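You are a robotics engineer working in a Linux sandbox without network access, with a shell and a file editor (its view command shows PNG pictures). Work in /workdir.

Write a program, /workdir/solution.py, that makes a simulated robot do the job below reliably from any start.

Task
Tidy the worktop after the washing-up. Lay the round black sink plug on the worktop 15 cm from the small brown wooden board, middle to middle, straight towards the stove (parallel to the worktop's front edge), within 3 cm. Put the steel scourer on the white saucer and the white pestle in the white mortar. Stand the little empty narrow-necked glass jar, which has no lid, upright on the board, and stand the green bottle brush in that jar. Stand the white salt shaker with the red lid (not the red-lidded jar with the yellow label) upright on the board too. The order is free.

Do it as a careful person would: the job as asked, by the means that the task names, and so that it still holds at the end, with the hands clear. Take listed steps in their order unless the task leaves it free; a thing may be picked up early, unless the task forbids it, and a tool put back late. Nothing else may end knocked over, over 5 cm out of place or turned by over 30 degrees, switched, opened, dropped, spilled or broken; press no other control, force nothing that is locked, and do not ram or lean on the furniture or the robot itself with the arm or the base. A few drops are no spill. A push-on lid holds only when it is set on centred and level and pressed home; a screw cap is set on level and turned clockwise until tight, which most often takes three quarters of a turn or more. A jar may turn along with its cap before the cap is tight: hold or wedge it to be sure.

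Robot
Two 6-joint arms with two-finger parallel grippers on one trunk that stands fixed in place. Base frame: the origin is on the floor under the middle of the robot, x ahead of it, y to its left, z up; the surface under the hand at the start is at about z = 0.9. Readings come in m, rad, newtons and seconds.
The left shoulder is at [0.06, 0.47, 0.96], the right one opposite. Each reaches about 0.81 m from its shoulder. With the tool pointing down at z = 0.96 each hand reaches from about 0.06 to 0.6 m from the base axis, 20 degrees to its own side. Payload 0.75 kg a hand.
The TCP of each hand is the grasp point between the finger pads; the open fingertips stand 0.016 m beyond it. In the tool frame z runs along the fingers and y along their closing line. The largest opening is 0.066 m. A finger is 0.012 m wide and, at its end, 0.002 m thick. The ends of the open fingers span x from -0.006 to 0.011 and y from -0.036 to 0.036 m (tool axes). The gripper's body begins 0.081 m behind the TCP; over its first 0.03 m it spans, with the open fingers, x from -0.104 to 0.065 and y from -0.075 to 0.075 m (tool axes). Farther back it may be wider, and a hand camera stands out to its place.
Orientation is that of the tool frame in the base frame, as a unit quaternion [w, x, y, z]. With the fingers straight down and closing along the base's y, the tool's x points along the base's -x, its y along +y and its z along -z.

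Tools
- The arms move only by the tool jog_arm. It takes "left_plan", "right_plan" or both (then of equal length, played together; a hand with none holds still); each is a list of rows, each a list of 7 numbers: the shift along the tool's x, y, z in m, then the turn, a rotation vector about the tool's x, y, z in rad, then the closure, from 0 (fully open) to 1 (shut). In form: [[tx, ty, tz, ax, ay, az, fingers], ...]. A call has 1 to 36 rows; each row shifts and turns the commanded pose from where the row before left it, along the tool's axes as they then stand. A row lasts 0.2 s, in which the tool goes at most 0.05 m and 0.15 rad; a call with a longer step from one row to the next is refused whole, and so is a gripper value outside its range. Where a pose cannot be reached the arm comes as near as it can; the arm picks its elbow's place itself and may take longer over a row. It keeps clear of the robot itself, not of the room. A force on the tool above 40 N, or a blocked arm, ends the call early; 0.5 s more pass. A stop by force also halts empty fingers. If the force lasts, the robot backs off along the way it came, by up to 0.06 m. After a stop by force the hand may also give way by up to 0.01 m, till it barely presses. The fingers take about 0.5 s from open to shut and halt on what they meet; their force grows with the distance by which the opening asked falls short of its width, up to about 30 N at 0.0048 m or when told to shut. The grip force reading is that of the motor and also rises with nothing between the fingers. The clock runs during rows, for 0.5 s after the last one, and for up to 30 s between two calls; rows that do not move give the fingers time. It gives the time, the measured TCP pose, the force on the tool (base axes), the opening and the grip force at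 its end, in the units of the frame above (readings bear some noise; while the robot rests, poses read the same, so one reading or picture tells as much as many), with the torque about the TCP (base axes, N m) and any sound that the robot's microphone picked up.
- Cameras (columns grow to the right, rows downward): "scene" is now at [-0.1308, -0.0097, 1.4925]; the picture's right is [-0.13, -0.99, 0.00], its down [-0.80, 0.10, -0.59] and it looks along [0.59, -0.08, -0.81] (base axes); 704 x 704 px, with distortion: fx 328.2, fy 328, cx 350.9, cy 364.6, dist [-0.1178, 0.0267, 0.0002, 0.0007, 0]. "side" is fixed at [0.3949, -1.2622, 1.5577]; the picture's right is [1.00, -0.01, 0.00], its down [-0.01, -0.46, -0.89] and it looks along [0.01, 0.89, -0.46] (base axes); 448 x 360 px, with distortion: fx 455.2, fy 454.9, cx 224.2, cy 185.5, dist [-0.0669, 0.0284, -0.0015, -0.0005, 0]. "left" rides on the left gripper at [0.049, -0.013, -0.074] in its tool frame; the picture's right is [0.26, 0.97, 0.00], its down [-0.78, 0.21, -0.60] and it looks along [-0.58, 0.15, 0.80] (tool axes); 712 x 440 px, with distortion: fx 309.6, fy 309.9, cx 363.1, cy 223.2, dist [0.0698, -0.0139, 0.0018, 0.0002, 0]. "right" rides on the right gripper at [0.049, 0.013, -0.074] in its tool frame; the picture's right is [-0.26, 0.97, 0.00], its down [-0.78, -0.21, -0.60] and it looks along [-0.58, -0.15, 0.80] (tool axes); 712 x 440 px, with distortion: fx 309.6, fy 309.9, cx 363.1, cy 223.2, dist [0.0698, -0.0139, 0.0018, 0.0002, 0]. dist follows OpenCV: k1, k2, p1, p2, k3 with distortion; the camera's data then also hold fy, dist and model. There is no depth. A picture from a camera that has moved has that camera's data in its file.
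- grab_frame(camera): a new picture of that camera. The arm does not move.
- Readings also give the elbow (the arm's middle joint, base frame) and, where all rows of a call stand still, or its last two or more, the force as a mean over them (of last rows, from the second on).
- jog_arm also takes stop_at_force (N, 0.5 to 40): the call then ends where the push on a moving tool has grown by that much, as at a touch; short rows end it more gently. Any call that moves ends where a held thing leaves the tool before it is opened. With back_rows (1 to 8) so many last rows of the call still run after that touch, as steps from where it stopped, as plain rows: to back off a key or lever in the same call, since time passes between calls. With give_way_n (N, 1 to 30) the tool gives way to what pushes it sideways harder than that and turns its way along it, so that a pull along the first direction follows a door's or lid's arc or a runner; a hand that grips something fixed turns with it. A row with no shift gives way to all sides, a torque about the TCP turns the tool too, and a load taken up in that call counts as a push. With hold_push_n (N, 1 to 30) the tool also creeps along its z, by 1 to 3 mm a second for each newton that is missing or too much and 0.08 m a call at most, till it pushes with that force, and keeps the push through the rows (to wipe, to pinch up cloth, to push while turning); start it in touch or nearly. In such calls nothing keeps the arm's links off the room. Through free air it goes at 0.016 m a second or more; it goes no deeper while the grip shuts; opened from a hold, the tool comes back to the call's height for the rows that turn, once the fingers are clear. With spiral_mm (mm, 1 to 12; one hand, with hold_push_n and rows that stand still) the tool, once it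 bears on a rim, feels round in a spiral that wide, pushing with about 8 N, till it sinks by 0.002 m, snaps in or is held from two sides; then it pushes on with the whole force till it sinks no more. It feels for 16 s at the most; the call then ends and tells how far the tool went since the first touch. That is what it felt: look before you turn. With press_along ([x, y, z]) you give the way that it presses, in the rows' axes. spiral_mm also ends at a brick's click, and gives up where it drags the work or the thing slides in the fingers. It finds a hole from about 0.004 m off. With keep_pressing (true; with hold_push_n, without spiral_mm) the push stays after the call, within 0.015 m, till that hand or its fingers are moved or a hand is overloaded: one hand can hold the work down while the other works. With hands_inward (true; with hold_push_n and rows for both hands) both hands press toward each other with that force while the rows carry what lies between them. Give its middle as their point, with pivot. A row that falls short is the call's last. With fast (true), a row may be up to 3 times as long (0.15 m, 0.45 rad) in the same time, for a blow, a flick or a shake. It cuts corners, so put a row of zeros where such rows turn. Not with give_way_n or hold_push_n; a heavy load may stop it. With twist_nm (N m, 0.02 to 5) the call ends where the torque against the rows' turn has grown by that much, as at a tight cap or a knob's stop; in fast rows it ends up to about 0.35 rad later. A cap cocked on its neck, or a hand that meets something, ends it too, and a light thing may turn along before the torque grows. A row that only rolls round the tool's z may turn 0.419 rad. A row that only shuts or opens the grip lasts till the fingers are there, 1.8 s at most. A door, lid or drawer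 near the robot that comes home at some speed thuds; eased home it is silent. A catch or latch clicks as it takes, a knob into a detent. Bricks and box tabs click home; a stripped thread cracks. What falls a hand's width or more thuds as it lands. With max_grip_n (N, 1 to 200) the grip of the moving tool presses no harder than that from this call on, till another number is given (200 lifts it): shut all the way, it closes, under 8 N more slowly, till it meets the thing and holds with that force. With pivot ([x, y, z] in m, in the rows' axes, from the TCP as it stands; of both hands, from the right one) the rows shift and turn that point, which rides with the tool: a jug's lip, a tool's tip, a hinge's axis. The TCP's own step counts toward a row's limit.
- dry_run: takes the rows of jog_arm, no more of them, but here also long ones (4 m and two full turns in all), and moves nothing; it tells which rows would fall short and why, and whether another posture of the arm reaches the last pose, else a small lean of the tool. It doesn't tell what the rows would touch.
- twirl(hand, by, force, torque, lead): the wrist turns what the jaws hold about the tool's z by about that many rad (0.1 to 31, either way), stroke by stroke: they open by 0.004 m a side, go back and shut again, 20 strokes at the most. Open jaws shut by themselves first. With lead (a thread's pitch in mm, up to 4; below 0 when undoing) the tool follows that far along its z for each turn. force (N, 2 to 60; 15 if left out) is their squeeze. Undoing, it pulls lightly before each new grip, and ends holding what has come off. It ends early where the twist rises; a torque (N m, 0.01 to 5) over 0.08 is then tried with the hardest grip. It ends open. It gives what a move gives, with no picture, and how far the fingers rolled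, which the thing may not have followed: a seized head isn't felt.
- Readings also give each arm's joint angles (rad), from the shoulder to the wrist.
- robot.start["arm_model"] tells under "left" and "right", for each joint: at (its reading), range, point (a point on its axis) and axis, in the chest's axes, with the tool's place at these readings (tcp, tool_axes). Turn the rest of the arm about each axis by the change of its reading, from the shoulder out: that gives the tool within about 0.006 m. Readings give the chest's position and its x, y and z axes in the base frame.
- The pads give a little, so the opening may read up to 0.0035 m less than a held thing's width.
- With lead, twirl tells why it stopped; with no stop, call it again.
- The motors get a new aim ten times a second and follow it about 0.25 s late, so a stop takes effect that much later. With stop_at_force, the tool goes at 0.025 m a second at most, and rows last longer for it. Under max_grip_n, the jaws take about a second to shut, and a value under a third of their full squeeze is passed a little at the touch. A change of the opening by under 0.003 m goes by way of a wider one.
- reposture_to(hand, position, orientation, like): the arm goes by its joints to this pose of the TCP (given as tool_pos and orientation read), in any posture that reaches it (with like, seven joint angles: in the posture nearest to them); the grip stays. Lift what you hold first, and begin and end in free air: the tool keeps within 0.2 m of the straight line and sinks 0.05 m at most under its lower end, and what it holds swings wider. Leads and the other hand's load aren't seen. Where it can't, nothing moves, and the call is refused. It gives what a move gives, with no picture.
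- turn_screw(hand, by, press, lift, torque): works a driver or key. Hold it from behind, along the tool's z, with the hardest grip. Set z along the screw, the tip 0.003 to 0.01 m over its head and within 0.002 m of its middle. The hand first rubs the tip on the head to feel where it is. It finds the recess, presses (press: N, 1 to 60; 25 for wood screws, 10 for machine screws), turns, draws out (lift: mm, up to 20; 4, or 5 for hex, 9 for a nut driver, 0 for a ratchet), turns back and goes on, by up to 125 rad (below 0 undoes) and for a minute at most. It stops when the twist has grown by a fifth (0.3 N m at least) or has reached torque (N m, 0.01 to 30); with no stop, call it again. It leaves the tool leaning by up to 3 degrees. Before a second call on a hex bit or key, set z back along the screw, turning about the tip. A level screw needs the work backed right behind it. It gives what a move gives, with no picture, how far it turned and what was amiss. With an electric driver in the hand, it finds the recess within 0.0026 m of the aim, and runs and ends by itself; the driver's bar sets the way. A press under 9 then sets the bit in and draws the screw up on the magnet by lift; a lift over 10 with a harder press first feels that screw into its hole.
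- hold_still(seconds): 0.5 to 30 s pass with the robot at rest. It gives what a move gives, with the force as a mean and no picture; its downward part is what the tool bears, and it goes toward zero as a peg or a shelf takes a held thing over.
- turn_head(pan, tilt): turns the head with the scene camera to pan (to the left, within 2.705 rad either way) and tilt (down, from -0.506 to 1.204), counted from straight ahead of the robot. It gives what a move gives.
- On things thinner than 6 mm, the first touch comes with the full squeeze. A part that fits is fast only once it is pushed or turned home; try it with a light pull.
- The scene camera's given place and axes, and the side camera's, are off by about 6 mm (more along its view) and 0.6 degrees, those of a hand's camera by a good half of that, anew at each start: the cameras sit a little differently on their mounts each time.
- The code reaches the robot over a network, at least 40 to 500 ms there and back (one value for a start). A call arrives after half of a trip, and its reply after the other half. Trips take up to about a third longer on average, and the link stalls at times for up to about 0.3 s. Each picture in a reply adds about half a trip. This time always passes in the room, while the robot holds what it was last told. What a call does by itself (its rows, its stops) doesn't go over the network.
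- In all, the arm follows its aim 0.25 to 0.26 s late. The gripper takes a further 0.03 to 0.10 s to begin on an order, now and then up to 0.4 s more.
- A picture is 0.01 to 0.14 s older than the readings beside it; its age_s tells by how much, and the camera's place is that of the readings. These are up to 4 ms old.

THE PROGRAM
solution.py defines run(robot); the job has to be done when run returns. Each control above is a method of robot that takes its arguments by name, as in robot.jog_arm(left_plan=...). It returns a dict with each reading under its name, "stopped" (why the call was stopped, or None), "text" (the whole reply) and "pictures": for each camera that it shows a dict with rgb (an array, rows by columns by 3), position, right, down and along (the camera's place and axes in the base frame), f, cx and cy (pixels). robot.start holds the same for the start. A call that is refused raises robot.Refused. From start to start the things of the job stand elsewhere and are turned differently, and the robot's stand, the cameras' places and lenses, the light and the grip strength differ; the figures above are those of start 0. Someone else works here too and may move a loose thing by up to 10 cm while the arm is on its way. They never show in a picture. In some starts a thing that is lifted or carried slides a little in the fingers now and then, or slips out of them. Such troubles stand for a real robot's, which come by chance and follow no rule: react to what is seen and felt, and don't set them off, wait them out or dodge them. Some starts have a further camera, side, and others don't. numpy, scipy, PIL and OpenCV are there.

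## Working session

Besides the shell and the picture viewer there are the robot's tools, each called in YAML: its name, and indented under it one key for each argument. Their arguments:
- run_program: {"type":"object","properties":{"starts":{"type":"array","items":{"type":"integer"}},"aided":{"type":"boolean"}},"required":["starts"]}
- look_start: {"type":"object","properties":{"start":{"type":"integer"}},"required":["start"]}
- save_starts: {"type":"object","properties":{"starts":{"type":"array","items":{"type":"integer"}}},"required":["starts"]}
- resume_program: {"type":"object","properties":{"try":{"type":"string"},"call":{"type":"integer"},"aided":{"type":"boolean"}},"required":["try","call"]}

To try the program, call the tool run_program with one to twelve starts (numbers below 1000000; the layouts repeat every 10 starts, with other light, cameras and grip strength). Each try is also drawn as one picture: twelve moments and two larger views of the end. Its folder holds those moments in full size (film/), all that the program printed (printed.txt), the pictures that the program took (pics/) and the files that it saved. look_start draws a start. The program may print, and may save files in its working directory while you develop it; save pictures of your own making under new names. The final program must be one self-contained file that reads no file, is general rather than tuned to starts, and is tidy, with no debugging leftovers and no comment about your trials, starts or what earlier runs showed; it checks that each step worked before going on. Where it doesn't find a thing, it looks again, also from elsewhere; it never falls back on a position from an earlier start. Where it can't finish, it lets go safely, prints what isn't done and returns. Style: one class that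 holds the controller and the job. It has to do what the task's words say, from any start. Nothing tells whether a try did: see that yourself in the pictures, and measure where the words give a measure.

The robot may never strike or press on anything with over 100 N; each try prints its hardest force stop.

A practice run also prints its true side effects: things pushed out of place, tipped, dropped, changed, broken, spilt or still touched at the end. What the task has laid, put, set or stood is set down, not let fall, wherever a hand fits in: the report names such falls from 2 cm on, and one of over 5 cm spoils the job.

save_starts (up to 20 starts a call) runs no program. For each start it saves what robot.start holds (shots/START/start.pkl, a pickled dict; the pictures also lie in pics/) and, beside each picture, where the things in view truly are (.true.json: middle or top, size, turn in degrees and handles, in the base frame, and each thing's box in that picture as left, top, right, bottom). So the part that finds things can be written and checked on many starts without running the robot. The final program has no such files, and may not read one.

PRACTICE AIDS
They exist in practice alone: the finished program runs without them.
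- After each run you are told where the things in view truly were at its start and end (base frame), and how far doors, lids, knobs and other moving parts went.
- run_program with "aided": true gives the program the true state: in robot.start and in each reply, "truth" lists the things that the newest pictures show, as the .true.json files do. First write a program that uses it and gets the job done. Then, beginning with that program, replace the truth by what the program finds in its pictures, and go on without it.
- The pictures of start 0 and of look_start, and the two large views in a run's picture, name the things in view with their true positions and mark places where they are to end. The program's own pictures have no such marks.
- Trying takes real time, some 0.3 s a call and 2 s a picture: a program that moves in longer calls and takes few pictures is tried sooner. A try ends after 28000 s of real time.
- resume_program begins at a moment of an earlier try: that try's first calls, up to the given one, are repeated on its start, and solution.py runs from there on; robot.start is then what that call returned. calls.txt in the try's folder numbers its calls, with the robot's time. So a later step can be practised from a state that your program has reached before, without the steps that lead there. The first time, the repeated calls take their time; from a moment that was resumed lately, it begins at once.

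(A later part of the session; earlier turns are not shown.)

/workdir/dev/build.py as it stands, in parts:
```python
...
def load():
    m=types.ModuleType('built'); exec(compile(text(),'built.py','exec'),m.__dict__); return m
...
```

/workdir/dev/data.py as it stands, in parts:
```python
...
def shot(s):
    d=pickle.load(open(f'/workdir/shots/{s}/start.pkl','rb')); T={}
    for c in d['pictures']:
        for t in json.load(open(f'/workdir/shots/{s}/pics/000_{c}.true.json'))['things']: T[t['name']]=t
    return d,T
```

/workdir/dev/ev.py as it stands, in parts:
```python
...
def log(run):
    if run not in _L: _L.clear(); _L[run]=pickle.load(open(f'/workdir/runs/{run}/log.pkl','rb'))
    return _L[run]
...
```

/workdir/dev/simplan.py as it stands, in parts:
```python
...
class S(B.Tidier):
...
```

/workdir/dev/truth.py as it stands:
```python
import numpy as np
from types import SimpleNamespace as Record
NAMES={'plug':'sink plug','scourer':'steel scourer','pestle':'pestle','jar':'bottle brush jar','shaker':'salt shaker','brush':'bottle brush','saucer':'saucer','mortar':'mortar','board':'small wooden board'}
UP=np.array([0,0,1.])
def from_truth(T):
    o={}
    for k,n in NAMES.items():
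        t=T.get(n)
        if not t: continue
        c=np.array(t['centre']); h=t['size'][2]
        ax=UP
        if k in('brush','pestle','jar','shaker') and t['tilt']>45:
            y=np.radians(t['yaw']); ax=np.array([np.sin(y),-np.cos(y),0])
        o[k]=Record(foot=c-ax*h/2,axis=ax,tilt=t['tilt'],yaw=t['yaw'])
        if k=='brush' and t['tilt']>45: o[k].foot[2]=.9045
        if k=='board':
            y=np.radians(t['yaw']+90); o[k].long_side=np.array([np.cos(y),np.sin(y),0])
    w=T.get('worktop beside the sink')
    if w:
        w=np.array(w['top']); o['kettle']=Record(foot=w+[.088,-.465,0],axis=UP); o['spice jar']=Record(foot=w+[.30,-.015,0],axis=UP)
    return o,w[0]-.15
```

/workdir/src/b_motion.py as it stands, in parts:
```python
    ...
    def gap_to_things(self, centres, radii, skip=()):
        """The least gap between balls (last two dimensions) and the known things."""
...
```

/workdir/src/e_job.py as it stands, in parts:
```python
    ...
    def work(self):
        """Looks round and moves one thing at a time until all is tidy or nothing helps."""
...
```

run_program:
  starts: [20601,31712,42823,53934,64045,75156,86267,97378,18489,29590,140651,251763]

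```text
start 20601: the program ran to its end; ended at 406 s after 283 calls; force stops 0; side effects: none; picture: runs/023_start20601/film.png
truly, at the start (base frame, m): sink plug middle [0.308, 0.097, 0.912], turned -31.0 degrees; worktop beside the sink top [0.39, 0.03, 0.9], turned -90.0 degrees; steel scourer middle [0.425, 0.099, 0.915], turned 157.0 degrees; saucer middle [0.346, 0.289, 0.91], turned -43.0 degrees; pestle middle [0.532, 0.221, 0.962], turned 48.0 degrees; mortar middle [0.554, 0.373, 0.933], turned -146.0 degrees; bottle brush jar middle [0.636, 0.105, 0.946], turned 82.0 degrees; small wooden board middle [0.399, -0.079, 0.906], turned -90.0 degrees; bottle brush middle [0.339, -0.34, 0.907], turned 0.0 degrees; soap bottle top [0.636, 0.105, 0.905], turned 82.0 degrees; salt shaker middle [0.541, 0.1, 0.956], turned -80.0 degrees; salt shaker lid middle [0.541, 0.1, 1.004], turned -80.0 degrees; kettle lid middle [0.475, -0.439, 1.143], turned to -0.0 degrees (shut 0.0, open 82.0); electric kettle middle [0.457, -0.462, 1.036], turned -128.0 degrees
truly, at the end (base frame, m): sink plug middle [0.401, -0.225, 0.912], turned -62.0 degrees; worktop beside the sink top [0.39, 0.03, 0.9], turned -90.0 degrees; steel scourer middle [0.342, 0.288, 0.92], turned 171.0 degrees; saucer middle [0.344, 0.294, 0.91], turned -44.0 degrees; pestle middle [0.553, 0.373, 0.974], turned 65.0 degrees; mortar middle [0.554, 0.373, 0.933], turned -146.0 degrees; bottle brush jar middle [0.357, -0.083, 0.958], turned 54.0 degrees; small wooden board middle [0.399, -0.079, 0.906], turned -90.0 degrees; bottle brush middle [0.357, -0.081, 1.012], turned 129.0 degrees; soap bottle top [0.357, -0.083, 0.917], turned 54.0 degrees; salt shaker middle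 [0.444, -0.081, 0.968], turned -96.0 degrees; kettle lid middle [0.475, -0.439, 1.143], turned to -0.0 degrees (shut 0.0, open 82.0); electric kettle middle [0.457, -0.462, 1.036], turned -128.0 degrees; kettle switch middle [0.408, -0.524, 0.938], turned to -0.0 degrees (shut 0.0, open 14.0); big saucepan lid middle [0.398, -0.624, 0.926], turned 91.0 degrees; kettle base middle [0.478, -0.435, 0.911], turned -128.0 degrees
truly, parts that move: kettle lid turns from 0 (shut) to 82 (open) degrees: -0 at the start, -0 to -0 on the way, -0 at the end; kettle switch turns from 0 (shut) to 14 (open) degrees: -0 at the start, -0 to -0 on the way, -0 at the end
The worktop is tidy.

start 31712: the program ran to its end; ended at 382 s after 295 calls; force stops 0; side effects: none; picture: runs/023_start31712/film.png
truly, at the start (base frame, m): sink plug middle [0.269, 0.161, 0.912], turned 92.0 degrees; worktop beside the sink top [0.39, 0.03, 0.9], turned -90.0 degrees; steel scourer middle [0.442, 0.136, 0.915], turned 43.0 degrees; saucer middle [0.358, 0.355, 0.91], turned 169.0 degrees; pestle middle [0.521, 0.162, 0.962], turned 147.0 degrees; mortar middle [0.563, 0.303, 0.933], turned -83.0 degrees; bottle brush jar middle [0.515, 0.027, 0.946], turned 152.0 degrees; small wooden board middle [0.337, -0.038, 0.906], turned -90.0 degrees; bottle brush middle [0.339, -0.34, 0.907], turned 0.0 degrees; soap bottle top [0.515, 0.027, 0.905], turned 152.0 degrees; salt shaker middle [0.63, 0.014, 0.956], turned -105.0 degrees; salt shaker lid middle [0.63, 0.014, 1.004], turned -105.0 degrees; kettle lid middle [0.475, -0.439, 1.143], turned to -0.0 degrees (shut 0.0, open 82.0); electric kettle middle [0.457, -0.462, 1.036], turned -128.0 degrees
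truly, at the end (base frame, m): sink plug middle [0.342, -0.184, 0.912], turned 66.0 degrees; worktop beside the sink top [0.39, 0.03, 0.9], turned -90.0 degrees; steel scourer middle [0.336, 0.36, 0.919], turned 41.0 degrees; saucer middle [0.353, 0.354, 0.91], turned 168.0 degrees; pestle middle [0.564, 0.303, 0.974], turned 162.0 degrees; mortar middle [0.563, 0.303, 0.933], turned -83.0 degrees; bottle brush jar middle [0.295, -0.053, 0.958], turned 126.0 degrees; small wooden board middle [0.337, -0.038, 0.906], turned -90.0 degrees; bottle brush middle [0.296, -0.048, 1.012], turned 139.0 degrees; soap bottle top [0.295, -0.053, 0.917], turned 126.0 degrees; salt shaker middle [0.377, -0.025, 0.968], turned -134.0 degrees; kettle lid middle [0.475, -0.439, 1.143], turned to -0.0 degrees (shut 0.0, open 82.0); electric kettle middle [0.457, -0.462, 1.036], turned -128.0 degrees; kettle switch middle [0.408, -0.524, 0.938], turned to -0.0 degrees (shut 0.0, open 14.0); big saucepan lid middle [0.398, -0.624, 0.926], turned 91.0 degrees; kettle base middle [0.478, -0.435, 0.911], turned -128.0 degrees
truly, parts that move: kettle lid turns from 0 (shut) to 82 (open) degrees: -0 at the start, -0 to -0 on the way, -0 at the end; kettle switch turns from 0 (shut) to 14 (open) degrees: -0 at the start, -0 to -0 on the way, -0 at the end; browning dial turns from 0 (shut) to 270 (open) degrees: 0 at the start, 0 to 0 on the way, 0 at the end
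The worktop is tidy.

start 42823: the program ran to its end; ended at 381 s after 299 calls; force stops 0; side effects: none; picture: runs/023_start42823/film.png
truly, at the start (base frame, m): sink plug middle [0.353, 0.221, 0.912], turned -104.0 degrees; worktop beside the sink top [0.44, 0.18, 0.9], turned -90.0 degrees; steel scourer middle [0.465, 0.223, 0.915], turned -158.0 degrees; saucer middle [0.42, 0.472, 0.91], turned -177.0 degrees; pestle middle [0.551, 0.215, 0.962], turned -13.0 degrees; mortar middle [0.639, 0.422, 0.933], turned -46.0 degrees; bottle brush jar middle [0.659, 0.175, 0.946], turned 6.0 degrees; small wooden board middle [0.442, 0.103, 0.906], turned -90.0 degrees; bottle brush middle [0.389, -0.19, 0.907], turned 0.0 degrees; soap bottle top [0.659, 0.175, 0.905], turned 6.0 degrees; salt shaker middle [0.743, 0.234, 0.956], turned 93.0 degrees; big saucepan lid middle [0.448, -0.474, 0.926], turned 91.0 degrees; kettle lid middle [0.525, -0.289, 1.143], turned to -0.0 degrees (shut 0.0, open 82.0); kettle switch middle [0.458, -0.374, 0.938], turned to -0.0 degrees (shut 0.0, open 14.0); electric kettle middle [0.507, -0.312, 1.036], turned -128.0 degrees; browning dial middle [0.61, -0.428, 0.952], turned to 0.0 degrees (shut 0.0, open 270.0)
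truly, at the end (base frame, m): sink plug middle [0.448, -0.051, 0.912], turned -118.0 degrees; worktop beside the sink top [0.44, 0.18, 0.9], turned -90.0 degrees; steel scourer middle [0.417, 0.48, 0.92], turned -134.0 degrees; saucer middle [0.417, 0.473, 0.91], turned -176.0 degrees; pestle middle [0.656, 0.42, 0.974], turned 10.0 degrees; mortar middle [0.639, 0.422, 0.933], turned -46.0 degrees; bottle brush jar middle [0.394, 0.084, 0.958], turned -15.0 degrees; small wooden board middle [0.443, 0.102, 0.906], turned -90.0 degrees; bottle brush middle [0.388, 0.083, 1.011], turned 138.0 degrees; soap bottle top [0.394, 0.084, 0.917], turned -15.0 degrees; salt shaker middle [0.481, 0.097, 0.968], turned 37.0 degrees; kettle lid middle [0.525, -0.289, 1.143], turned to -0.0 degrees (shut 0.0, open 82.0); big saucepan lid middle [0.448, -0.474, 0.926], turned 91.0 degrees; kettle switch middle [0.458, -0.374, 0.938], turned to -0.0 degrees (shut 0.0, open 14.0); electric kettle middle [0.507, -0.312, 1.036], turned -128.0 degrees; browning dial middle [0.61, -0.428, 0.952], turned to 0.0 degrees (shut 0.0, open 270.0)
truly, parts that move: kettle lid turns from 0 (shut) to 82 (open) degrees: -0 at the start, -0 to -0 on the way, -0 at the end; kettle switch turns from 0 (shut) to 14 (open) degrees: -0 at the start, -0 to -0 on the way, -0 at the end; browning dial turns from 0 (shut) to 270 (open) degrees: 0 at the start, 0 to 0 on the way, 0 at the end
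The worktop is tidy.

start 53934: the program ran to its end; ended at 429 s after 307 calls; force stops 0; side effects: none; picture: runs/023_start53934/film.png
truly, at the start (base frame, m): sink plug middle [0.38, -0.033, 0.912], turned 0.0 degrees; worktop beside the sink top [0.44, -0.12, 0.9], turned -90.0 degrees; steel scourer middle [0.478, 0.049, 0.915], turned -89.0 degrees; saucer middle [0.378, 0.175, 0.91], turned -86.0 degrees; pestle middle [0.467, -0.076, 0.962], turned -168.0 degrees; mortar middle [0.665, 0.226, 0.933], turned -38.0 degrees; bottle brush jar middle [0.598, -0.124, 0.946], turned -78.0 degrees; small wooden board middle [0.413, -0.184, 0.906], turned -90.0 degrees; bottle brush middle [0.389, -0.49, 0.907], turned 0.0 degrees; soap bottle top [0.598, -0.124, 0.905], turned -78.0 degrees; salt shaker middle [0.681, -0.103, 0.956], turned -120.0 degrees; pint glass middle [0.555, 0.525, 0.804], turned -90.0 degrees; salt shaker lid middle [0.681, -0.103, 1.004], turned -120.0 degrees
truly, at the end (base frame, m): sink plug middle [0.42, -0.327, 0.912], turned -33.0 degrees; worktop beside the sink top [0.44, -0.12, 0.9], turned -90.0 degrees; steel scourer middle [0.363, 0.182, 0.92], turned -90.0 degrees; saucer middle [0.373, 0.178, 0.91], turned -88.0 degrees; pestle middle [0.662, 0.222, 0.974], turned -138.0 degrees; mortar middle [0.665, 0.226, 0.933], turned -38.0 degrees; bottle brush jar middle [0.373, -0.163, 0.958], turned -65.0 degrees; small wooden board middle [0.413, -0.184, 0.906], turned -90.0 degrees; bottle brush middle [0.376, -0.168, 1.011], turned 124.0 degrees; soap bottle top [0.373, -0.163, 0.917], turned -65.0 degrees; salt shaker middle [0.451, -0.205, 0.968], turned -69.0 degrees; kettle lid middle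 [0.525, -0.589, 1.143], turned to -0.0 degrees (shut 0.0, open 82.0); electric kettle middle [0.507, -0.612, 1.036], turned -128.0 degrees; kettle switch middle [0.458, -0.674, 0.938], turned to -0.0 degrees (shut 0.0, open 14.0); salt shaker lid middle [0.451, -0.205, 1.016], turned -69.0 degrees; kettle base middle [0.528, -0.585, 0.911], turned -128.0 degrees
truly, parts that move: kettle lid turns from 0 (shut) to 82 (open) degrees: -0 at the start, -0 to -0 on the way, -0 at the end; kettle switch turns from 0 (shut) to 14 (open) degrees: -0 at the start, -0 to -0 on the way, -0 at the end
Setback: the shaker is not where it was.
The worktop is tidy.

start 64045: the program ran to its end; ended at 406 s after 289 calls; force stops 0; side effects: none; picture: runs/023_start64045/film.png
truly, at the start (base frame, m): sink plug middle [0.358, 0.172, 0.912], turned -125.0 degrees; worktop beside the sink top [0.44, 0.13, 0.9], turned -90.0 degrees; steel scourer middle [0.472, 0.19, 0.915], turned -79.0 degrees; saucer middle [0.392, 0.378, 0.91], turned -148.0 degrees; pestle middle [0.569, 0.135, 0.962], turned 132.0 degrees; mortar middle [0.669, 0.415, 0.933], turned 172.0 degrees; bottle brush jar middle [0.596, 0.251, 0.946], turned -91.0 degrees; small wooden board middle [0.422, 0.051, 0.906], turned -90.0 degrees; bottle brush middle [0.389, -0.24, 0.907], turned 0.0 degrees; soap bottle top [0.596, 0.251, 0.905], turned -91.0 degrees; salt shaker middle [0.691, 0.139, 0.956], turned -23.0 degrees; kettle lid middle [0.525, -0.339, 1.143], turned to -0.0 degrees (shut 0.0, open 82.0); big saucepan lid middle [0.448, -0.524, 0.926], turned 91.0 degrees; kettle switch middle [0.458, -0.424, 0.938], turned to -0.0 degrees (shut 0.0, open 14.0); electric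 kettle middle [0.507, -0.362, 1.036], turned -128.0 degrees; kettle base middle [0.528, -0.335, 0.911], turned -128.0 degrees
truly, at the end (base frame, m): sink plug middle [0.425, -0.102, 0.912], turned -137.0 degrees; worktop beside the sink top [0.44, 0.13, 0.9], turned -90.0 degrees; steel scourer middle [0.376, 0.385, 0.92], turned -55.0 degrees; saucer middle [0.388, 0.382, 0.91], turned -146.0 degrees; pestle middle [0.669, 0.413, 0.974], turned 158.0 degrees; mortar middle [0.669, 0.415, 0.933], turned 172.0 degrees; bottle brush jar middle [0.385, 0.046, 0.958], turned -123.0 degrees; small wooden board middle [0.422, 0.051, 0.906], turned -90.0 degrees; bottle brush middle [0.388, 0.041, 1.012], turned 136.0 degrees; soap bottle top [0.385, 0.046, 0.917], turned -123.0 degrees; salt shaker middle [0.464, 0.048, 0.968], turned -42.0 degrees; kettle lid middle [0.525, -0.339, 1.143], turned to -0.0 degrees (shut 0.0, open 82.0); big saucepan lid middle [0.448, -0.524, 0.926], turned 91.0 degrees; kettle switch middle [0.458, -0.424, 0.938], turned to -0.0 degrees (shut 0.0, open 14.0); electric kettle middle [0.507, -0.362, 1.036], turned -128.0 degrees; kettle base middle [0.528, -0.335, 0.911], turned -128.0 degrees
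truly, parts that move: kettle lid turns from 0 (shut) to 82 (open) degrees: -0 at the start, -0 to -0 on the way, -0 at the end; kettle switch turns from 0 (shut) to 14 (open) degrees: -0 at the start, -0 to -0 on the way, -0 at the end
The worktop is tidy.

start 75156: the program ran to its end; ended at 389 s after 283 calls; force stops 0; side effects: none; picture: runs/023_start75156/film.png
truly, at the start (base frame, m): sink plug middle [0.371, 0.159, 0.912], turned 116.0 degrees; worktop beside the sink top [0.39, 0.03, 0.9], turned -90.0 degrees; steel scourer middle [0.4, 0.072, 0.915], turned 157.0 degrees; saucer middle [0.386, 0.341, 0.91], turned 174.0 degrees; pestle middle [0.505, 0.073, 0.962], turned -68.0 degrees; mortar middle [0.602, 0.281, 0.933], turned -33.0 degrees; bottle brush jar middle [0.568, -0.116, 0.946], turned 41.0 degrees; small wooden board middle [0.408, -0.079, 0.906], turned -90.0 degrees; bottle brush middle [0.339, -0.34, 0.907], turned 0.0 degrees; soap bottle top [0.568, -0.116, 0.905], turned 41.0 degrees; salt shaker middle [0.645, 0.093, 0.956], turned 9.0 degrees; salt shaker lid middle [0.645, 0.093, 1.004], turned 9.0 degrees; kettle lid middle [0.475, -0.439, 1.143], turned to -0.0 degrees (shut 0.0, open 82.0); electric kettle middle [0.457, -0.462, 1.036], turned -128.0 degrees
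truly, at the end (base frame, m): sink plug middle [0.409, -0.223, 0.912], turned 87.0 degrees; worktop beside the sink top [0.39, 0.03, 0.9], turned -90.0 degrees; steel scourer middle [0.367, 0.34, 0.92], turned -176.0 degrees; saucer middle [0.38, 0.337, 0.91], turned 173.0 degrees; pestle middle [0.606, 0.274, 0.974], turned -45.0 degrees; mortar middle [0.602, 0.281, 0.933], turned -33.0 degrees; bottle brush jar middle [0.367, -0.071, 0.958], turned 36.0 degrees; small wooden board middle [0.408, -0.08, 0.906], turned -90.0 degrees; bottle brush middle [0.369, -0.077, 1.012], turned 133.0 degrees; soap bottle top [0.367, -0.071, 0.917], turned 36.0 degrees; salt shaker middle [0.451, -0.065, 0.968], turned -12.0 degrees; kettle lid middle [0.475, -0.439, 1.143], turned to -0.0 degrees (shut 0.0, open 82.0); electric kettle middle [0.457, -0.462, 1.036], turned -128.0 degrees; kettle switch middle [0.408, -0.524, 0.938], turned to -0.0 degrees (shut 0.0, open 14.0); big saucepan lid middle [0.398, -0.624, 0.926], turned 91.0 degrees; kettle base middle [0.478, -0.435, 0.911], turned -128.0 degrees
truly, parts that move: kettle lid turns from 0 (shut) to 82 (open) degrees: -0 at the start, -0 to -0 on the way, -0 at the end; kettle switch turns from 0 (shut) to 14 (open) degrees: -0 at the start, -0 to -0 on the way, -0 at the end; browning dial turns from 0 (shut) to 270 (open) degrees: 0 at the start, 0 to 0 on the way, 0 at the end
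The worktop is tidy.

start 86267: the program ran to its end; ended at 367 s after 283 calls; force stops 0; side effects: none; picture: runs/023_start86267/film.png
truly, at the start (base frame, m): sink plug middle [0.37, 0.2, 0.912], turned -90.0 degrees; worktop beside the sink top [0.44, 0.13, 0.9], turned -90.0 degrees; steel scourer middle [0.482, 0.201, 0.915], turned 94.0 degrees; saucer middle [0.368, 0.423, 0.91], turned -164.0 degrees; pestle middle [0.577, 0.13, 0.962], turned -65.0 degrees; mortar middle [0.615, 0.322, 0.933], turned 57.0 degrees; bottle brush jar middle [0.541, -0.019, 0.946], turned -86.0 degrees; small wooden board middle [0.404, 0.04, 0.906], turned -90.0 degrees; bottle brush middle [0.389, -0.24, 0.907], turned 0.0 degrees; soap bottle top [0.541, -0.019, 0.905], turned -86.0 degrees; salt shaker middle [0.696, 0.149, 0.956], turned 89.0 degrees; kettle lid middle [0.525, -0.339, 1.143], turned to -0.0 degrees (shut 0.0, open 82.0); big saucepan lid middle [0.448, -0.524, 0.926], turned 91.0 degrees; kettle switch middle [0.458, -0.424, 0.938], turned to -0.0 degrees (shut 0.0, open 14.0); electric kettle middle [0.507, -0.362, 1.036], turned -128.0 degrees; kettle base middle [0.528, -0.335, 0.911], turned -128.0 degrees
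truly, at the end (base frame, m): sink plug middle [0.416, -0.114, 0.912], turned -117.0 degrees; worktop beside the sink top [0.44, 0.13, 0.9], turned -90.0 degrees; steel scourer middle [0.37, 0.415, 0.92], turned 118.0 degrees; saucer middle [0.366, 0.424, 0.91], turned -164.0 degrees; pestle middle [0.621, 0.319, 0.974], turned -48.0 degrees; mortar middle [0.615, 0.322, 0.933], turned 56.0 degrees; bottle brush jar middle [0.359, 0.041, 0.958], turned -82.0 degrees; small wooden board middle [0.404, 0.04, 0.906], turned -90.0 degrees; bottle brush middle [0.359, 0.036, 1.012], turned 137.0 degrees; soap bottle top [0.359, 0.041, 0.917], turned -82.0 degrees; salt shaker middle [0.442, 0.049, 0.968], turned 69.0 degrees; kettle lid middle [0.525, -0.339, 1.143], turned to -0.0 degrees (shut 0.0, open 82.0); big saucepan lid middle [0.448, -0.524, 0.926], turned 91.0 degrees; kettle switch middle [0.458, -0.424, 0.938], turned to -0.0 degrees (shut 0.0, open 14.0); electric kettle middle [0.507, -0.362, 1.036], turned -128.0 degrees; kettle base middle [0.528, -0.335, 0.911], turned -128.0 degrees
truly, parts that move: kettle lid turns from 0 (shut) to 82 (open) degrees: -0 at the start, -0 to -0 on the way, -0 at the end; kettle switch turns from 0 (shut) to 14 (open) degrees: -0 at the start, -0 to -0 on the way, -0 at the end; browning dial turns from 0 (shut) to 270 (open) degrees: 0 at the start, 0 to 0 on the way, 0 at the end
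The worktop is tidy.

start 97378: the program ran to its end; ended at 444 s after 282 calls; force stops 0; side effects: none; picture: runs/023_start97378/film.png
truly, at the start (base frame, m): sink plug middle [0.329, 0.078, 0.912], turned 178.0 degrees; worktop beside the sink top [0.39, 0.03, 0.9], turned -90.0 degrees; steel scourer middle [0.512, 0.144, 0.915], turned -97.0 degrees; saucer middle [0.359, 0.291, 0.91], turned -23.0 degrees; pestle middle [0.432, 0.024, 0.962], turned 174.0 degrees; mortar middle [0.648, 0.34, 0.933], turned -100.0 degrees; bottle brush jar middle [0.534, -0.042, 0.946], turned 135.0 degrees; small wooden board middle [0.406, -0.098, 0.906], turned -90.0 degrees; bottle brush middle [0.339, -0.34, 0.907], turned 0.0 degrees; soap bottle top [0.534, -0.042, 0.905], turned 135.0 degrees; salt shaker middle [0.652, 0.122, 0.956], turned 43.0 degrees; kettle lid middle [0.475, -0.439, 1.143], turned to -0.0 degrees (shut 0.0, open 82.0); salt shaker lid middle [0.652, 0.122, 1.004], turned 43.0 degrees; electric kettle middle [0.457, -0.462, 1.036], turned -128.0 degrees
truly, at the end (base frame, m): sink plug middle [0.407, -0.248, 0.912], turned 163.0 degrees; worktop beside the sink top [0.39, 0.03, 0.9], turned -90.0 degrees; steel scourer middle [0.34, 0.299, 0.92], turned -98.0 degrees; saucer middle [0.357, 0.293, 0.91], turned -20.0 degrees; pestle middle [0.666, 0.34, 0.974], turned -146.0 degrees; mortar middle [0.648, 0.34, 0.933], turned -101.0 degrees; bottle brush jar middle [0.36, -0.095, 0.958], turned 120.0 degrees; small wooden board middle [0.406, -0.097, 0.906], turned -90.0 degrees; bottle brush middle [0.358, -0.101, 1.011], turned 129.0 degrees; soap bottle top [0.36, -0.095, 0.917], turned 120.0 degrees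; salt shaker middle [0.45, -0.115, 0.968], turned 16.0 degrees; kettle lid middle [0.475, -0.439, 1.143], turned to -0.0 degrees (shut 0.0, open 82.0); electric kettle middle [0.457, -0.462, 1.036], turned -128.0 degrees; kettle switch middle [0.408, -0.524, 0.938], turned to -0.0 degrees (shut 0.0, open 14.0); big saucepan lid middle [0.398, -0.624, 0.926], turned 91.0 degrees; kettle base middle [0.478, -0.435, 0.911], turned -128.0 degrees
truly, parts that move: kettle lid turns from 0 (shut) to 82 (open) degrees: -0 at the start, -0 to -0 on the way, -0 at the end; kettle switch turns from 0 (shut) to 14 (open) degrees: -0 at the start, -0 to -0 on the way, -0 at the end
The worktop is tidy.

start 18489: the program ran to its end; ended at 414 s after 309 calls; force stops 0; side effects: none; picture: runs/023_start18489/film.png
truly, at the start (base frame, m): sink plug middle [0.339, 0.092, 0.912], turned 74.0 degrees; worktop beside the sink top [0.39, 0.03, 0.9], turned -90.0 degrees; steel scourer middle [0.456, 0.125, 0.915], turned -86.0 degrees; saucer middle [0.342, 0.283, 0.91], turned 84.0 degrees; pestle middle [0.549, 0.14, 0.962], turned 64.0 degrees; mortar middle [0.525, 0.388, 0.933], turned 172.0 degrees; bottle brush jar middle [0.554, -0.126, 0.946], turned 179.0 degrees; small wooden board middle [0.354, -0.05, 0.906], turned -90.0 degrees; bottle brush middle [0.339, -0.34, 0.907], turned 0.0 degrees; soap bottle top [0.554, -0.126, 0.905], turned 179.0 degrees; salt shaker middle [0.659, 0.108, 0.956], turned 157.0 degrees; kettle lid middle [0.475, -0.439, 1.143], turned to -0.0 degrees (shut 0.0, open 82.0); salt shaker lid middle [0.659, 0.108, 1.004], turned 157.0 degrees; electric kettle middle [0.457, -0.462, 1.036], turned -128.0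 degrees
truly, at the end (base frame, m): sink plug middle [0.356, -0.196, 0.912], turned 53.0 degrees; worktop beside the sink top [0.39, 0.03, 0.9], turned -90.0 degrees; steel scourer middle [0.324, 0.286, 0.919], turned 176.0 degrees; saucer middle [0.341, 0.281, 0.91], turned 84.0 degrees; pestle middle [0.509, 0.386, 0.954], turned 76.0 degrees; mortar middle [0.525, 0.388, 0.933], turned 172.0 degrees; bottle brush jar middle [0.313, -0.06, 0.958], turned -157.0 degrees; small wooden board middle [0.354, -0.05, 0.906], turned -90.0 degrees; bottle brush middle [0.309, -0.058, 1.012], turned 138.0 degrees; soap bottle top [0.313, -0.06, 0.917], turned -157.0 degrees; salt shaker middle [0.393, -0.049, 0.968], turned 131.0 degrees; kettle lid middle [0.475, -0.439, 1.143], turned to -0.0 degrees (shut 0.0, open 82.0); electric kettle middle [0.457, -0.462, 1.036], turned -128.0 degrees; kettle switch middle [0.408, -0.524, 0.938], turned to -0.0 degrees (shut 0.0, open 14.0); big saucepan lid middle [0.398, -0.624, 0.926], turned 91.0 degrees; kettle base middle [0.478, -0.435, 0.911], turned -128.0 degrees
truly, parts that move: kettle lid turns from 0 (shut) to 82 (open) degrees: -0 at the start, -0 to -0 on the way, -0 at the end; kettle switch turns from 0 (shut) to 14 (open) degrees: -0 at the start, -0 to -0 on the way, -0 at the end; toaster cancel button slides from 0 (shut) to 4 (open) mm: -0 at the start, -0 to -0 on the way, -0 at the end
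Setback: the fingers missed the scourer.
The worktop is tidy.

start 29590: the program ran to its end; ended at 509 s after 325 calls; force stops 0; side effects: none; picture: runs/023_start29590/film.png
truly, at the start (base frame, m): sink plug middle [0.306, 0.024, 0.912], turned -10.0 degrees; worktop beside the sink top [0.39, -0.07, 0.9], turned -90.0 degrees; steel scourer middle [0.462, -0.029, 0.915], turned 158.0 degrees; saucer middle [0.361, 0.176, 0.91], turned -157.0 degrees; pestle middle [0.594, -0.138, 0.962], turned -110.0 degrees; mortar middle [0.567, 0.239, 0.933], turned 128.0 degrees; bottle brush jar middle [0.645, -0.201, 0.946], turned -115.0 degrees; small wooden board middle [0.398, -0.204, 0.906], turned -90.0 degrees; bottle brush middle [0.339, -0.44, 0.907], turned 0.0 degrees; soap bottle top [0.645, -0.201, 0.905], turned -115.0 degrees; salt shaker middle [0.595, -0.079, 0.956], turned -88.0 degrees; kettle lid middle [0.475, -0.539, 1.143], turned to -0.0 degrees (shut 0.0, open 82.0); salt shaker lid middle [0.595, -0.079, 1.004], turned -88.0 degrees; electric kettle middle [0.457, -0.562, 1.036], turned -128.0 degrees; pint glass middle [0.505, 0.575, 0.804], turned -90.0 degrees; kettle base middle [0.478, -0.535, 0.911], turned -128.0 degrees
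truly, at the end (base frame, m): sink plug middle [0.4, -0.351, 0.912], turned -54.0 degrees; worktop beside the sink top [0.39, -0.07, 0.9], turned -90.0 degrees; steel scourer middle [0.343, 0.182, 0.919], turned 163.0 degrees; saucer middle [0.358, 0.179, 0.91], turned -157.0 degrees; pestle middle [0.553, 0.249, 0.955], turned -83.0 degrees; mortar middle [0.567, 0.239, 0.933], turned 128.0 degrees; bottle brush jar middle [0.357, -0.2, 0.958], turned -99.0 degrees; small wooden board middle [0.398, -0.204, 0.906], turned -90.0 degrees; bottle brush middle [0.352, -0.204, 1.012], turned 120.0 degrees; soap bottle top [0.357, -0.2, 0.917], turned -99.0 degrees; salt shaker middle [0.439, -0.206, 0.968], turned -90.0 degrees; kettle lid middle [0.475, -0.539, 1.143], turned to -0.0 degrees (shut 0.0, open 82.0); electric kettle middle [0.457, -0.562, 1.036], turned -128.0 degrees; kettle switch middle [0.408, -0.624, 0.938], turned to -0.0 degrees (shut 0.0, open 14.0); salt shaker lid middle [0.439, -0.206, 1.016], turned -90.0 degrees; kettle base middle [0.478, -0.535, 0.911], turned -128.0 degrees
truly, parts that move: kettle lid turns from 0 (shut) to 82 (open) degrees: -0 at the start, -0 to -0 on the way, -0 at the end; kettle switch turns from 0 (shut) to 14 (open) degrees: -0 at the start, -0 to -0 on the way, -0 at the end
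The worktop is tidy.

start 140651: the program ran to its end; ended at 402 s after 288 calls; force stops 0; side effects: none; picture: runs/023_start140651/film.png
truly, at the start (base frame, m): sink plug middle [0.308, 0.097, 0.912], turned -31.0 degrees; worktop beside the sink top [0.39, 0.03, 0.9], turned -90.0 degrees; steel scourer middle [0.425, 0.099, 0.915], turned 157.0 degrees; saucer middle [0.346, 0.289, 0.91], turned -43.0 degrees; pestle middle [0.532, 0.221, 0.962], turned 48.0 degrees; mortar middle [0.554, 0.373, 0.933], turned -146.0 degrees; bottle brush jar middle [0.636, 0.105, 0.946], turned 83.0 degrees; small wooden board middle [0.399, -0.079, 0.906], turned -90.0 degrees; bottle brush middle [0.339, -0.34, 0.907], turned 0.0 degrees; soap bottle top [0.636, 0.105, 0.905], turned 83.0 degrees; salt shaker middle [0.541, 0.1, 0.956], turned -80.0 degrees; salt shaker lid middle [0.541, 0.1, 1.004], turned -80.0 degrees; kettle lid middle [0.475, -0.439, 1.143], turned to -0.0 degrees (shut 0.0, open 82.0); electric kettle middle [0.457, -0.462, 1.036], turned -128.0 degrees
truly, at the end (base frame, m): sink plug middle [0.402, -0.224, 0.912], turned -61.0 degrees; worktop beside the sink top [0.39, 0.03, 0.9], turned -90.0 degrees; steel scourer middle [0.341, 0.285, 0.92], turned 168.0 degrees; saucer middle [0.343, 0.292, 0.91], turned -45.0 degrees; pestle middle [0.539, 0.369, 0.954], turned 71.0 degrees; mortar middle [0.554, 0.373, 0.933], turned -146.0 degrees; bottle brush jar middle [0.361, -0.087, 0.958], turned 53.0 degrees; small wooden board middle [0.399, -0.078, 0.906], turned -90.0 degrees; bottle brush middle [0.358, -0.092, 1.011], turned 132.0 degrees; soap bottle top [0.361, -0.087, 0.917], turned 53.0 degrees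; salt shaker middle [0.447, -0.08, 0.968], turned -96.0 degrees; kettle lid middle [0.475, -0.439, 1.143], turned to -0.0 degrees (shut 0.0, open 82.0); electric kettle middle [0.457, -0.462, 1.036], turned -128.0 degrees; kettle switch middle [0.408, -0.524, 0.938], turned to -0.0 degrees (shut 0.0, open 14.0); big saucepan lid middle [0.398, -0.624, 0.926], turned 91.0 degrees; kettle base middle [0.478, -0.435, 0.911], turned -128.0 degrees
truly, parts that move: kettle lid turns from 0 (shut) to 82 (open) degrees: -0 at the start, -0 to -0 on the way, -0 at the end; kettle switch turns from 0 (shut) to 14 (open) degrees: -0 at the start, -0 to -0 on the way, -0 at the end
The worktop is tidy.

start 251763: the program ran to its end; ended at 450 s after 309 calls; force stops 0; side effects: none; picture: runs/023_start251763/film.png
truly, at the start (base frame, m): sink plug middle [0.353, 0.221, 0.912], turned -104.0 degrees; worktop beside the sink top [0.44, 0.18, 0.9], turned -90.0 degrees; steel scourer middle [0.465, 0.223, 0.915], turned -158.0 degrees; saucer middle [0.42, 0.472, 0.91], turned -177.0 degrees; pestle middle [0.551, 0.215, 0.962], turned -13.0 degrees; mortar middle [0.639, 0.422, 0.933], turned -46.0 degrees; bottle brush jar middle [0.659, 0.175, 0.946], turned 6.0 degrees; small wooden board middle [0.442, 0.103, 0.906], turned -90.0 degrees; bottle brush middle [0.389, -0.19, 0.907], turned 0.0 degrees; soap bottle top [0.659, 0.175, 0.905], turned 6.0 degrees; salt shaker middle [0.743, 0.234, 0.956], turned 93.0 degrees; big saucepan lid middle [0.448, -0.474, 0.926], turned 91.0 degrees; kettle lid middle [0.525, -0.289, 1.143], turned to -0.0 degrees (shut 0.0, open 82.0); kettle switch middle [0.458, -0.374, 0.938], turned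 to -0.0 degrees (shut 0.0, open 14.0); electric kettle middle [0.507, -0.312, 1.036], turned -128.0 degrees; browning dial middle [0.61, -0.428, 0.952], turned to 0.0 degrees (shut 0.0, open 270.0)
truly, at the end (base frame, m): sink plug middle [0.45, -0.046, 0.912], turned -117.0 degrees; worktop beside the sink top [0.44, 0.18, 0.9], turned -90.0 degrees; steel scourer middle [0.407, 0.474, 0.92], turned -111.0 degrees; saucer middle [0.414, 0.476, 0.91], turned -175.0 degrees; pestle middle [0.653, 0.422, 0.974], turned 11.0 degrees; mortar middle [0.639, 0.422, 0.933], turned -46.0 degrees; bottle brush jar middle [0.406, 0.083, 0.958], turned -16.0 degrees; small wooden board middle [0.443, 0.102, 0.906], turned -90.0 degrees; bottle brush middle [0.404, 0.078, 1.012], turned 135.0 degrees; soap bottle top [0.406, 0.083, 0.917], turned -16.0 degrees; salt shaker middle [0.489, 0.108, 0.968], turned 38.0 degrees; kettle lid middle [0.525, -0.289, 1.143], turned to -0.0 degrees (shut 0.0, open 82.0); big saucepan lid middle [0.448, -0.474, 0.926], turned 91.0 degrees; kettle switch middle [0.458, -0.374, 0.938], turned to -0.0 degrees (shut 0.0, open 14.0); electric kettle middle [0.507, -0.312, 1.036], turned -128.0 degrees; browning dial middle [0.61, -0.428, 0.952], turned to 0.0 degrees (shut 0.0, open 270.0)
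truly, parts that move: kettle lid turns from 0 (shut) to 82 (open) degrees: -0 at the start, -0 to -0 on the way, -0 at the end; kettle switch turns from 0 (shut) to 14 (open) degrees: -0 at the start, -0 to -0 on the way, -0 at the end; browning dial turns from 0 (shut) to 270 (open) degrees: 0 at the start, 0 to 0 on the way, 0 at the end
The worktop is tidy.
```

```bash
cd /workdir; cat > dev/moved2.py <<'E'
import sys,pickle,glob,numpy as np
sys.path.insert(0,'/workdir/dev')
from truth import NAMES
n=0
for d in sorted(glob.glob('/workdir/runs/0*_start*')):
    try: L=pickle.load(open(d+'/log.pkl','rb'))
    except Exception as e: continue
    try: T0=L[0][3]
    except Exception: continue
    if not isinstance(T0,dict) or not T0: continue
    n+=1; seen=set()
    for i,e in enumerate(L):
        w=e[0].split()
        if w[0]=='examine' and w[-1] not in seen:
            seen.add(w[-1]); k=NAMES[w[-1]]
            if k in T0 and k in e[3]:
                m=np.array(e[3][k]['centre'])-T0[k]['centre']
                if np.linalg.norm(m)>.006: print(d[14:],i,w[-1],np.round(m*1000))
print(n)
E
python3 dev/moved2.py; cat runs/023_start18489/calls.txt | sed -n 18,75p | cut -c1-150; ls runs/023_start18489/pics | head -30; sed -n 1,40p dev/simplan.py
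```

```text
013_start2000 50 shaker [ 4. 13.  0.]
70
18 39.8 s jog_arm
19 40.0 s grab_frame
20 43.7 s jog_arm
21 50.3 s jog_arm
22 54.0 s jog_arm
23 54.2 s grab_frame
24 56.5 s jog_arm
25 56.7 s grab_frame
26 58.5 s jog_arm
27 59.3 s jog_arm
28 59.5 s grab_frame
29 60.7 s jog_arm
30 61.5 s jog_arm
31 62.4 s jog_arm
32 63.2 s jog_arm
33 64.1 s jog_arm
34 65.0 s jog_arm
35 65.8 s jog_arm
36 66.7 s jog_arm
37 67.5 s jog_arm
38 68.3 s jog_arm
39 69.2 s jog_arm
40 70.7 s jog_arm
41 72.1 s jog_arm
42 74.0 s jog_arm
43 76.8 s jog_arm
44 80.5 s jog_arm
45 80.7 s grab_frame
46 83.5 s jog_arm
47 87.0 s jog_arm
48 87.2 s grab_frame
49 89.3 s jog_arm
50 90.2 s jog_arm
51 91.0 s jog_arm
52 91.2 s grab_frame
53 92.8 s jog_arm
54 93.7 s jog_arm
55 93.8 s grab_frame
56 95.0 s jog_arm
57 95.9 s jog_arm
58 96.7 s jog_arm
59 97.6 s jog_arm
60 98.4 s jog_arm
61 99.3 s jog_arm
62 100.1 s jog_arm
63 101.0 s jog_arm
64 101.8 s jog_arm
65 102.7 s jog_arm
66 103.5 s jog_arm
67 104.4 s jog_arm
68 105.6 s jog_arm
69 107.2 s jog_arm
70 108.6 s jog_arm
71 109.5 s jog_arm
72 112.9 s jog_arm
73 113.8 s jog_arm
74 114.7 s jog_arm
75 114.9 s grab_frame
000_left.json
000_left.png
000_right.json
000_right.png
000_scene.json
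000_scene.png
000_side.json
000_side.png
005_scene.json
005_scene.png
006_left.json
006_left.png
009_left.json
009_left.png
011_right.json
011_right.png
014_right.json
014_right.png
016_scene.json
016_scene.png
017_scene.json
017_scene.png
019_left.json
019_left.png
023_right.json
023_right.png
029_left.json
029_left.png
032_left.json
032_left.png
# the whole job's planning and routing without robot or pictures
from ev import *
import io,contextlib
class S(B.Tidier):
    def read_pose(s,h):
        return h.aim if hasattr(h,'aim') else super().read_pose(h)
    def width(s,h): return s.GRIPS[s.gr].width if h.closure==1 else (1-h.closure)*0.066
    def call(s,c,**k): return {'stopped':None}
    def play(s,h,poses,speed,**o):
        poses=list(poses); h.aim=poses[-1]; s.low=min([getattr(s,"low",9)]+[s.joints(h,*p)[0][2] for p in poses])
    def check_arrival(s,*a): pass
    def swing(s,h,p,a):
        h.aim=(p,a)
        if h.load: s.seq.append('~')
    def prepare(s): s.prepared=True
    def survey(s):
        for h in s.hands.values():
            if not h.load: s.park(h)
    def examine(s,h,n,r):
        if r>.02: s.things[n].foot=s.things[n].foot+s.rng.normal(0,.003,3)*[1,1,0]
    def check_place(s,h): pass
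    def sight_brush(s,*a): pass
    def touch_down(s,h,d,*most): s.shift(h,d*0.012)
    def without(s,*a): pass
    SAG=0.
    def pick(s,h,n,g): s.gr=n; s.seq.append(' %s%s%.0f'%(n[:3],h.side[0].upper(),g.cost)); super().pick(h,n,g)
    def put(s,h,p): s.seq.append('%s%.0f'%('+' if p.final else '>',p.cost)); super().put(h,p)
    def recover(s): s.seq.append('!'); super().recover()
def case(seed,k,move=True):
    rng=np.random.default_rng([seed,k]); s=k%10; T={}
    for j in range(s,40,10): d,U=shot(j); T.update(U)
    t=S(Record(start=d)); t.rng=rng; t.seq=[]; t.things,t.front=from_truth(T); what=''
    for th in t.things.values(): th.score=1
    for _ in range(200 if move else 0):
        n=rng.choice(list(NAMES)); a=rng.uniform(0,6.28); m=rng.uniform(.05,.1)*np.array([np.cos(a),np.sin(a),0]); th=t.things[n]; f=th.foot+m
        r=.085 if n=='board' else np.max(t.PROFILES[n],axis=0)[0]
        P=f+(np.linspace(0,.19,8)[:,None]*th.axis if n=='brush' else 0*m[None])+.005*UP
        if t.gap_to_things(P[None],r,[n])[0]>.005 and t.front+r<P[:,0].min() and P[:,0].max()<t.front+.47-r+.02 and f[1]<t.things['kettle'].foot[1]+.84-r: th.foot=f; what='%s %s'%(n,(m*1000).round()[:2]); break
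    off=rng.normal(0,.008,3)*[1,1,0]; t.front+=off[0]
    for th in t.things.values(): th.foot=th.foot+off+rng.normal(0,.003,3)*[1,1,0]
```

```bash
cd /workdir/dev; sed -n 40,80p simplan.py; python3 - <<'E'
from ev import *
import numpy as np
for s in range(10):
    T={}
    for j in range(s,40,10): d,U=shot(j); T.update(U)
    w=np.array(T['worktop beside the sink'].get('centre') or T['worktop beside the sink'].get('top'))
    print(s,w[:2],' '.join('%s%s'%(n[:3],str(np.round((np.array(T[k]['centre'])-w)[:2]*1000).astype(int).tolist()).replace(' ','')) for n,k in NAMES.items()))
E
```

```text
    for th in t.things.values(): th.foot=th.foot+off+rng.normal(0,.003,3)*[1,1,0]
    return t,s,what
if __name__=='__main__':
    for k in range(int(sys.argv[2]),int(sys.argv[3])):
        t,s,what=case(int(sys.argv[1]),k,k%20>=10); o=io.StringIO(); t0=time.process_time()
        with contextlib.redirect_stdout(o): t.work()
        L=o.getvalue().strip().split('\n')
        print(k,what,"el%.2f"%t.low,''.join(t.seq),'| %.0fs'%(time.process_time()-t0),sorted(set(L)-{'The worktop is tidy.'}) or '',flush=True)
0 [ 0.39 -0.07] plu[-84,94] sco[72,41] pes[204,-68] jar[255,-131] sha[205,-9] bru[-51,-370] sau[-29,246] mor[177,309] boa[8,-134]
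1 [0.39 0.03] plu[-82,67] sco[35,69] pes[142,191] jar[246,75] sha[151,70] bru[-51,-370] sau[-44,259] mor[164,343] boa[9,-109]
2 [0.39 0.03] plu[-121,131] sco[52,106] pes[131,132] jar[125,-3] sha[240,-16] bru[-51,-370] sau[-32,325] mor[173,273] boa[-53,-68]
3 [0.44 0.18] plu[-87,41] sco[25,43] pes[111,35] jar[219,-5] sha[303,54] bru[-51,-370] sau[-20,292] mor[199,242] boa[2,-77]
4 [ 0.44 -0.12] plu[-60,87] sco[38,169] pes[27,44] jar[158,-4] sha[241,17] bru[-51,-370] sau[-62,295] mor[225,346] boa[-27,-64]
5 [0.44 0.13] plu[-82,42] sco[32,60] pes[129,5] jar[156,121] sha[251,9] bru[-51,-370] sau[-48,248] mor[229,285] boa[-18,-79]
6 [0.39 0.03] plu[-19,129] sco[10,42] pes[115,43] jar[178,-146] sha[255,63] bru[-51,-370] sau[-4,311] mor[212,251] boa[18,-109]
7 [0.44 0.13] plu[-70,70] sco[42,71] pes[137,0] jar[101,-149] sha[256,19] bru[-51,-370] sau[-72,293] mor[175,192] boa[-36,-90]
8 [0.39 0.03] plu[-61,48] sco[122,114] pes[42,-6] jar[144,-72] sha[262,92] bru[-51,-370] sau[-31,261] mor[258,310] boa[16,-128]
9 [0.39 0.03] plu[-51,62] sco[66,95] pes[159,110] jar[164,-156] sha[269,78] bru[-51,-370] sau[-48,253] mor[135,358] boa[-36,-80]
```

```bash
cd /workdir/dev; cat > simnew.py <<'E'
# wholly new layouts, drawn from (widened) ranges of the known ones
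from simplan import *
RNG={'plug':(-125,-10,30,140),'scourer':(0,130,30,175),'pestle':(20,215,-80,195),'jar':(90,265,-165,130),'shaker':(140,305,-40,110),
     'saucer':(-80,5,235,335),'mortar':(125,265,185,365),'board':(-60,25,-145,-55)}
def newcase(seed,k,wide):
    rng=np.random.default_rng([seed,k]); T={}
    for j in range(1,40,10): d,U=shot(j); T.update(U)
    t=S(Record(start=d)); t.rng=rng; t.seq=[]; t.things,t.front=from_truth(T)
    W=np.array([.39,.03,0]); N=np.array([rng.choice([.39,.44]+[.34,.49]*wide),rng.choice([-.12,-.07,-.02,.03,.08,.13,.18]+[-.17,.23]*wide),0])
    for th in t.things.values(): th.foot=th.foot+N-W; th.score=1
    t.front+=N[0]-W[0]
    all_=dict(t.things)
    while True:
        t.things={n:v for n,v in all_.items() if n not in RNG}; ok=True
        for n in ('board','saucer','mortar','shaker','jar','pestle','scourer','plug'):
            a=RNG[n]; r=.1 if n=='board' else np.max(t.PROFILES[n],axis=0)[0]
            for _ in range(50):
                f=N+[rng.uniform(*a[:2])/1000,rng.uniform(*a[2:])/1000,.9]
                if n=='board' or t.gap_to_things((f+.005*UP)[None,None],r)[0]>.02: break
            else: ok=False
            all_[n].foot=f; t.things[n]=all_[n]
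        if ok: break
    off=rng.normal(0,.008,3)*[1,1,0]; t.front+=off[0]
    for th in t.things.values(): th.foot=th.foot+off+rng.normal(0,.003,3)*[1,1,0]
    return t,N
if __name__=='__main__':
    for k in range(int(sys.argv[2]),int(sys.argv[3])):
        t,N=newcase(int(sys.argv[1]),k,int(sys.argv[4])); o=io.StringIO(); t0=time.process_time()
        st=' '.join('%s%s'%(n[:3],str((t.things[n].foot[:2]*100).round().astype(int).tolist()).replace(' ','')) for n in RNG)
        with contextlib.redirect_stdout(o): t.work()
        L=o.getvalue().strip().split('\n'); bad=sorted(set(L)-{'The worktop is tidy.'})
        print(k,N[:2],"el%.2f"%t.low,''.join(t.seq),'| %.0fs'%(time.process_time()-t0),(bad,st) if bad else '',flush=True)
E
export OMP_NUM_THREADS=1 OPENBLAS_NUM_THREADS=1; (timeout 560 python3 simnew.py 1 0 40 0 > ../tmp/new_a.txt 2>&1 & timeout 560 python3 simnew.py 1 40 80 0 > ../tmp/new_b.txt 2>&1; wait); cat ../tmp/new_a.txt ../tmp/new_b.txt | wc -l;  cat ../tmp/new_a.txt ../tmp/new_b.txt | grep -E "Not done|Setback|Error|[+>RL][4-9]|[+>RL][1-9][0-9]" | cut -c1-330
```

```text
80
1 [ 0.44 -0.02] el0.54  scoL0+0 pluR0+0 pesL1+0 jarR1+0 bruR1+1~ | 8s (['Not done: shaker.'], 'plu[32,8] sco[48,0] pes[58,-6] jar[68,-12] sha[66,6] sau[39,28] mor[58,17] boa[45,-13]')
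2 [0.44 0.03] el0.66  scoL0+0 pluR0+0 pesL0+0 jarL0+0 shaL5+1 bruR1+1~ | 9s 
3 [ 0.39 -0.12] el0.67  scoL0+0 pesL0+0 shaR0+0 jarR0+0 bruR1+2~!!!!!! pluR0+0 | 23s (['Setback: there is no clear way for the right arm.'], 'plu[30,-4] sco[43,-4] pes[50,-5] jar[61,-17] sha[58,-4] sau[39,19] mor[60,17] boa[34,-22]')
5 [ 0.44 -0.02] el0.60  pluR0+0 pesL0+0 scoL1+0 jarR3+1~ shaL6+2 bruR1+1~ | 10s 
7 [ 0.44 -0.02] el0.67  scoL1+0 pluR0+0 shaL0+0 pesL1+0 jarR5+1~ bruR1+1~ | 8s 
12 [0.44 0.08] el0.67  scoL0+0 pesL1+0 shaL0+0 | 7s (['Not done: plug, jar, brush.'], 'plu[39,16] sco[55,18] pes[65,4] jar[70,-1] sha[66,18] sau[38,38] mor[60,37] boa[42,-7]')
18 [ 0.39 -0.12] el0.67  scoL0+0 pluR0+0 pesL0+0 shaR0+0 jarR0+0 bruR1+2~!!!!!!! | 20s (['Setback: there is no clear way for the right arm.'], 'plu[33,-2] sco[40,-7] pes[48,1] jar[58,-24] sha[55,-6] sau[37,17] mor[58,21] boa[38,-25]')
39 [0.44 0.03] el0.67  scoL1+0 pluR0+0 pesL0+0 shaL0+0 jarL4+0 bruR1+1~ | 7s 
40 [0.44 0.08] el0.54  scoL0+0 pesL1+0 shaL0+0 jarL0+0 bruR1+1~ pluL0>1 pluR5+0 | 11s 
41 [ 0.44 -0.02] el0.67  scoL1+0 pesL0+0 jarR0+0 bruR1+1~ pluR0+0 | 9s (['Not done: shaker.'], 'plu[35,7] sco[49,8] pes[55,11] jar[60,-9] sha[75,6] sau[43,27] mor[66,30] boa[42,-12]')
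47 [ 0.44 -0.12] el0.67  scoL0+0 pluR0+2 pesR1>0 pesL0+0 jarR1+0 bruR1+1!+1!+2!+2~ | 16s (['Not done: shaker.', 'Setback: there is no clear way for the right arm.'], 'plu[34,1] sco[46,5] pes[66,-13] jar[66,-7] sha[72,-1] sau[38,13] mor[69,20] boa[39,-21]')
48 [ 0.44 -0.07] el0.67  scoL0+0 pluR0+0 jarR0+0 pesL2+1 bruR1+1~ | 7s (['Not done: shaker.'], 'plu[41,0] sco[47,7] pes[61,-6] jar[64,-15] sha[73,1] sau[38,23] mor[71,17] boa[39,-14]')
53 [ 0.44 -0.07] el0.67  scoL1+0 pluR0+0 pesR0>0 pesL0+0 jarR0+0 bruR1+1~ | 9s (['Not done: shaker.'], 'plu[40,-2] sco[47,-5] pes[64,-14] jar[54,3] sha[72,-1] sau[43,24] mor[63,12] boa[47,-18]')
54 [ 0.44 -0.07] el0.51  scoL0+0 pluR0+0 pesL1+0 jarR0+0 shaL7+3 bruR1+1~ | 9s 
59 [ 0.39 -0.12] el0.67  scoL1+0 pesL0+0 shaR0+0 jarR2+0 bruR1+2~!!!! pluR0+0 | 19s (['Setback: there is no clear way for the right arm.'], 'plu[28,-3] sco[41,-4] pes[46,6] jar[52,-25] sha[60,-8] sau[39,16] mor[61,17] boa[36,-25]')
61 [ 0.39 -0.12] el0.67  scoL1+0 pluR1+0 pesL0+0 jarR0+0 bruR1+1~ | 8s (['Not done: shaker.'], 'plu[38,-3] sco[49,6] pes[45,-9] jar[50,-23] sha[68,-2] sau[37,14] mor[58,16] boa[36,-18]')
```

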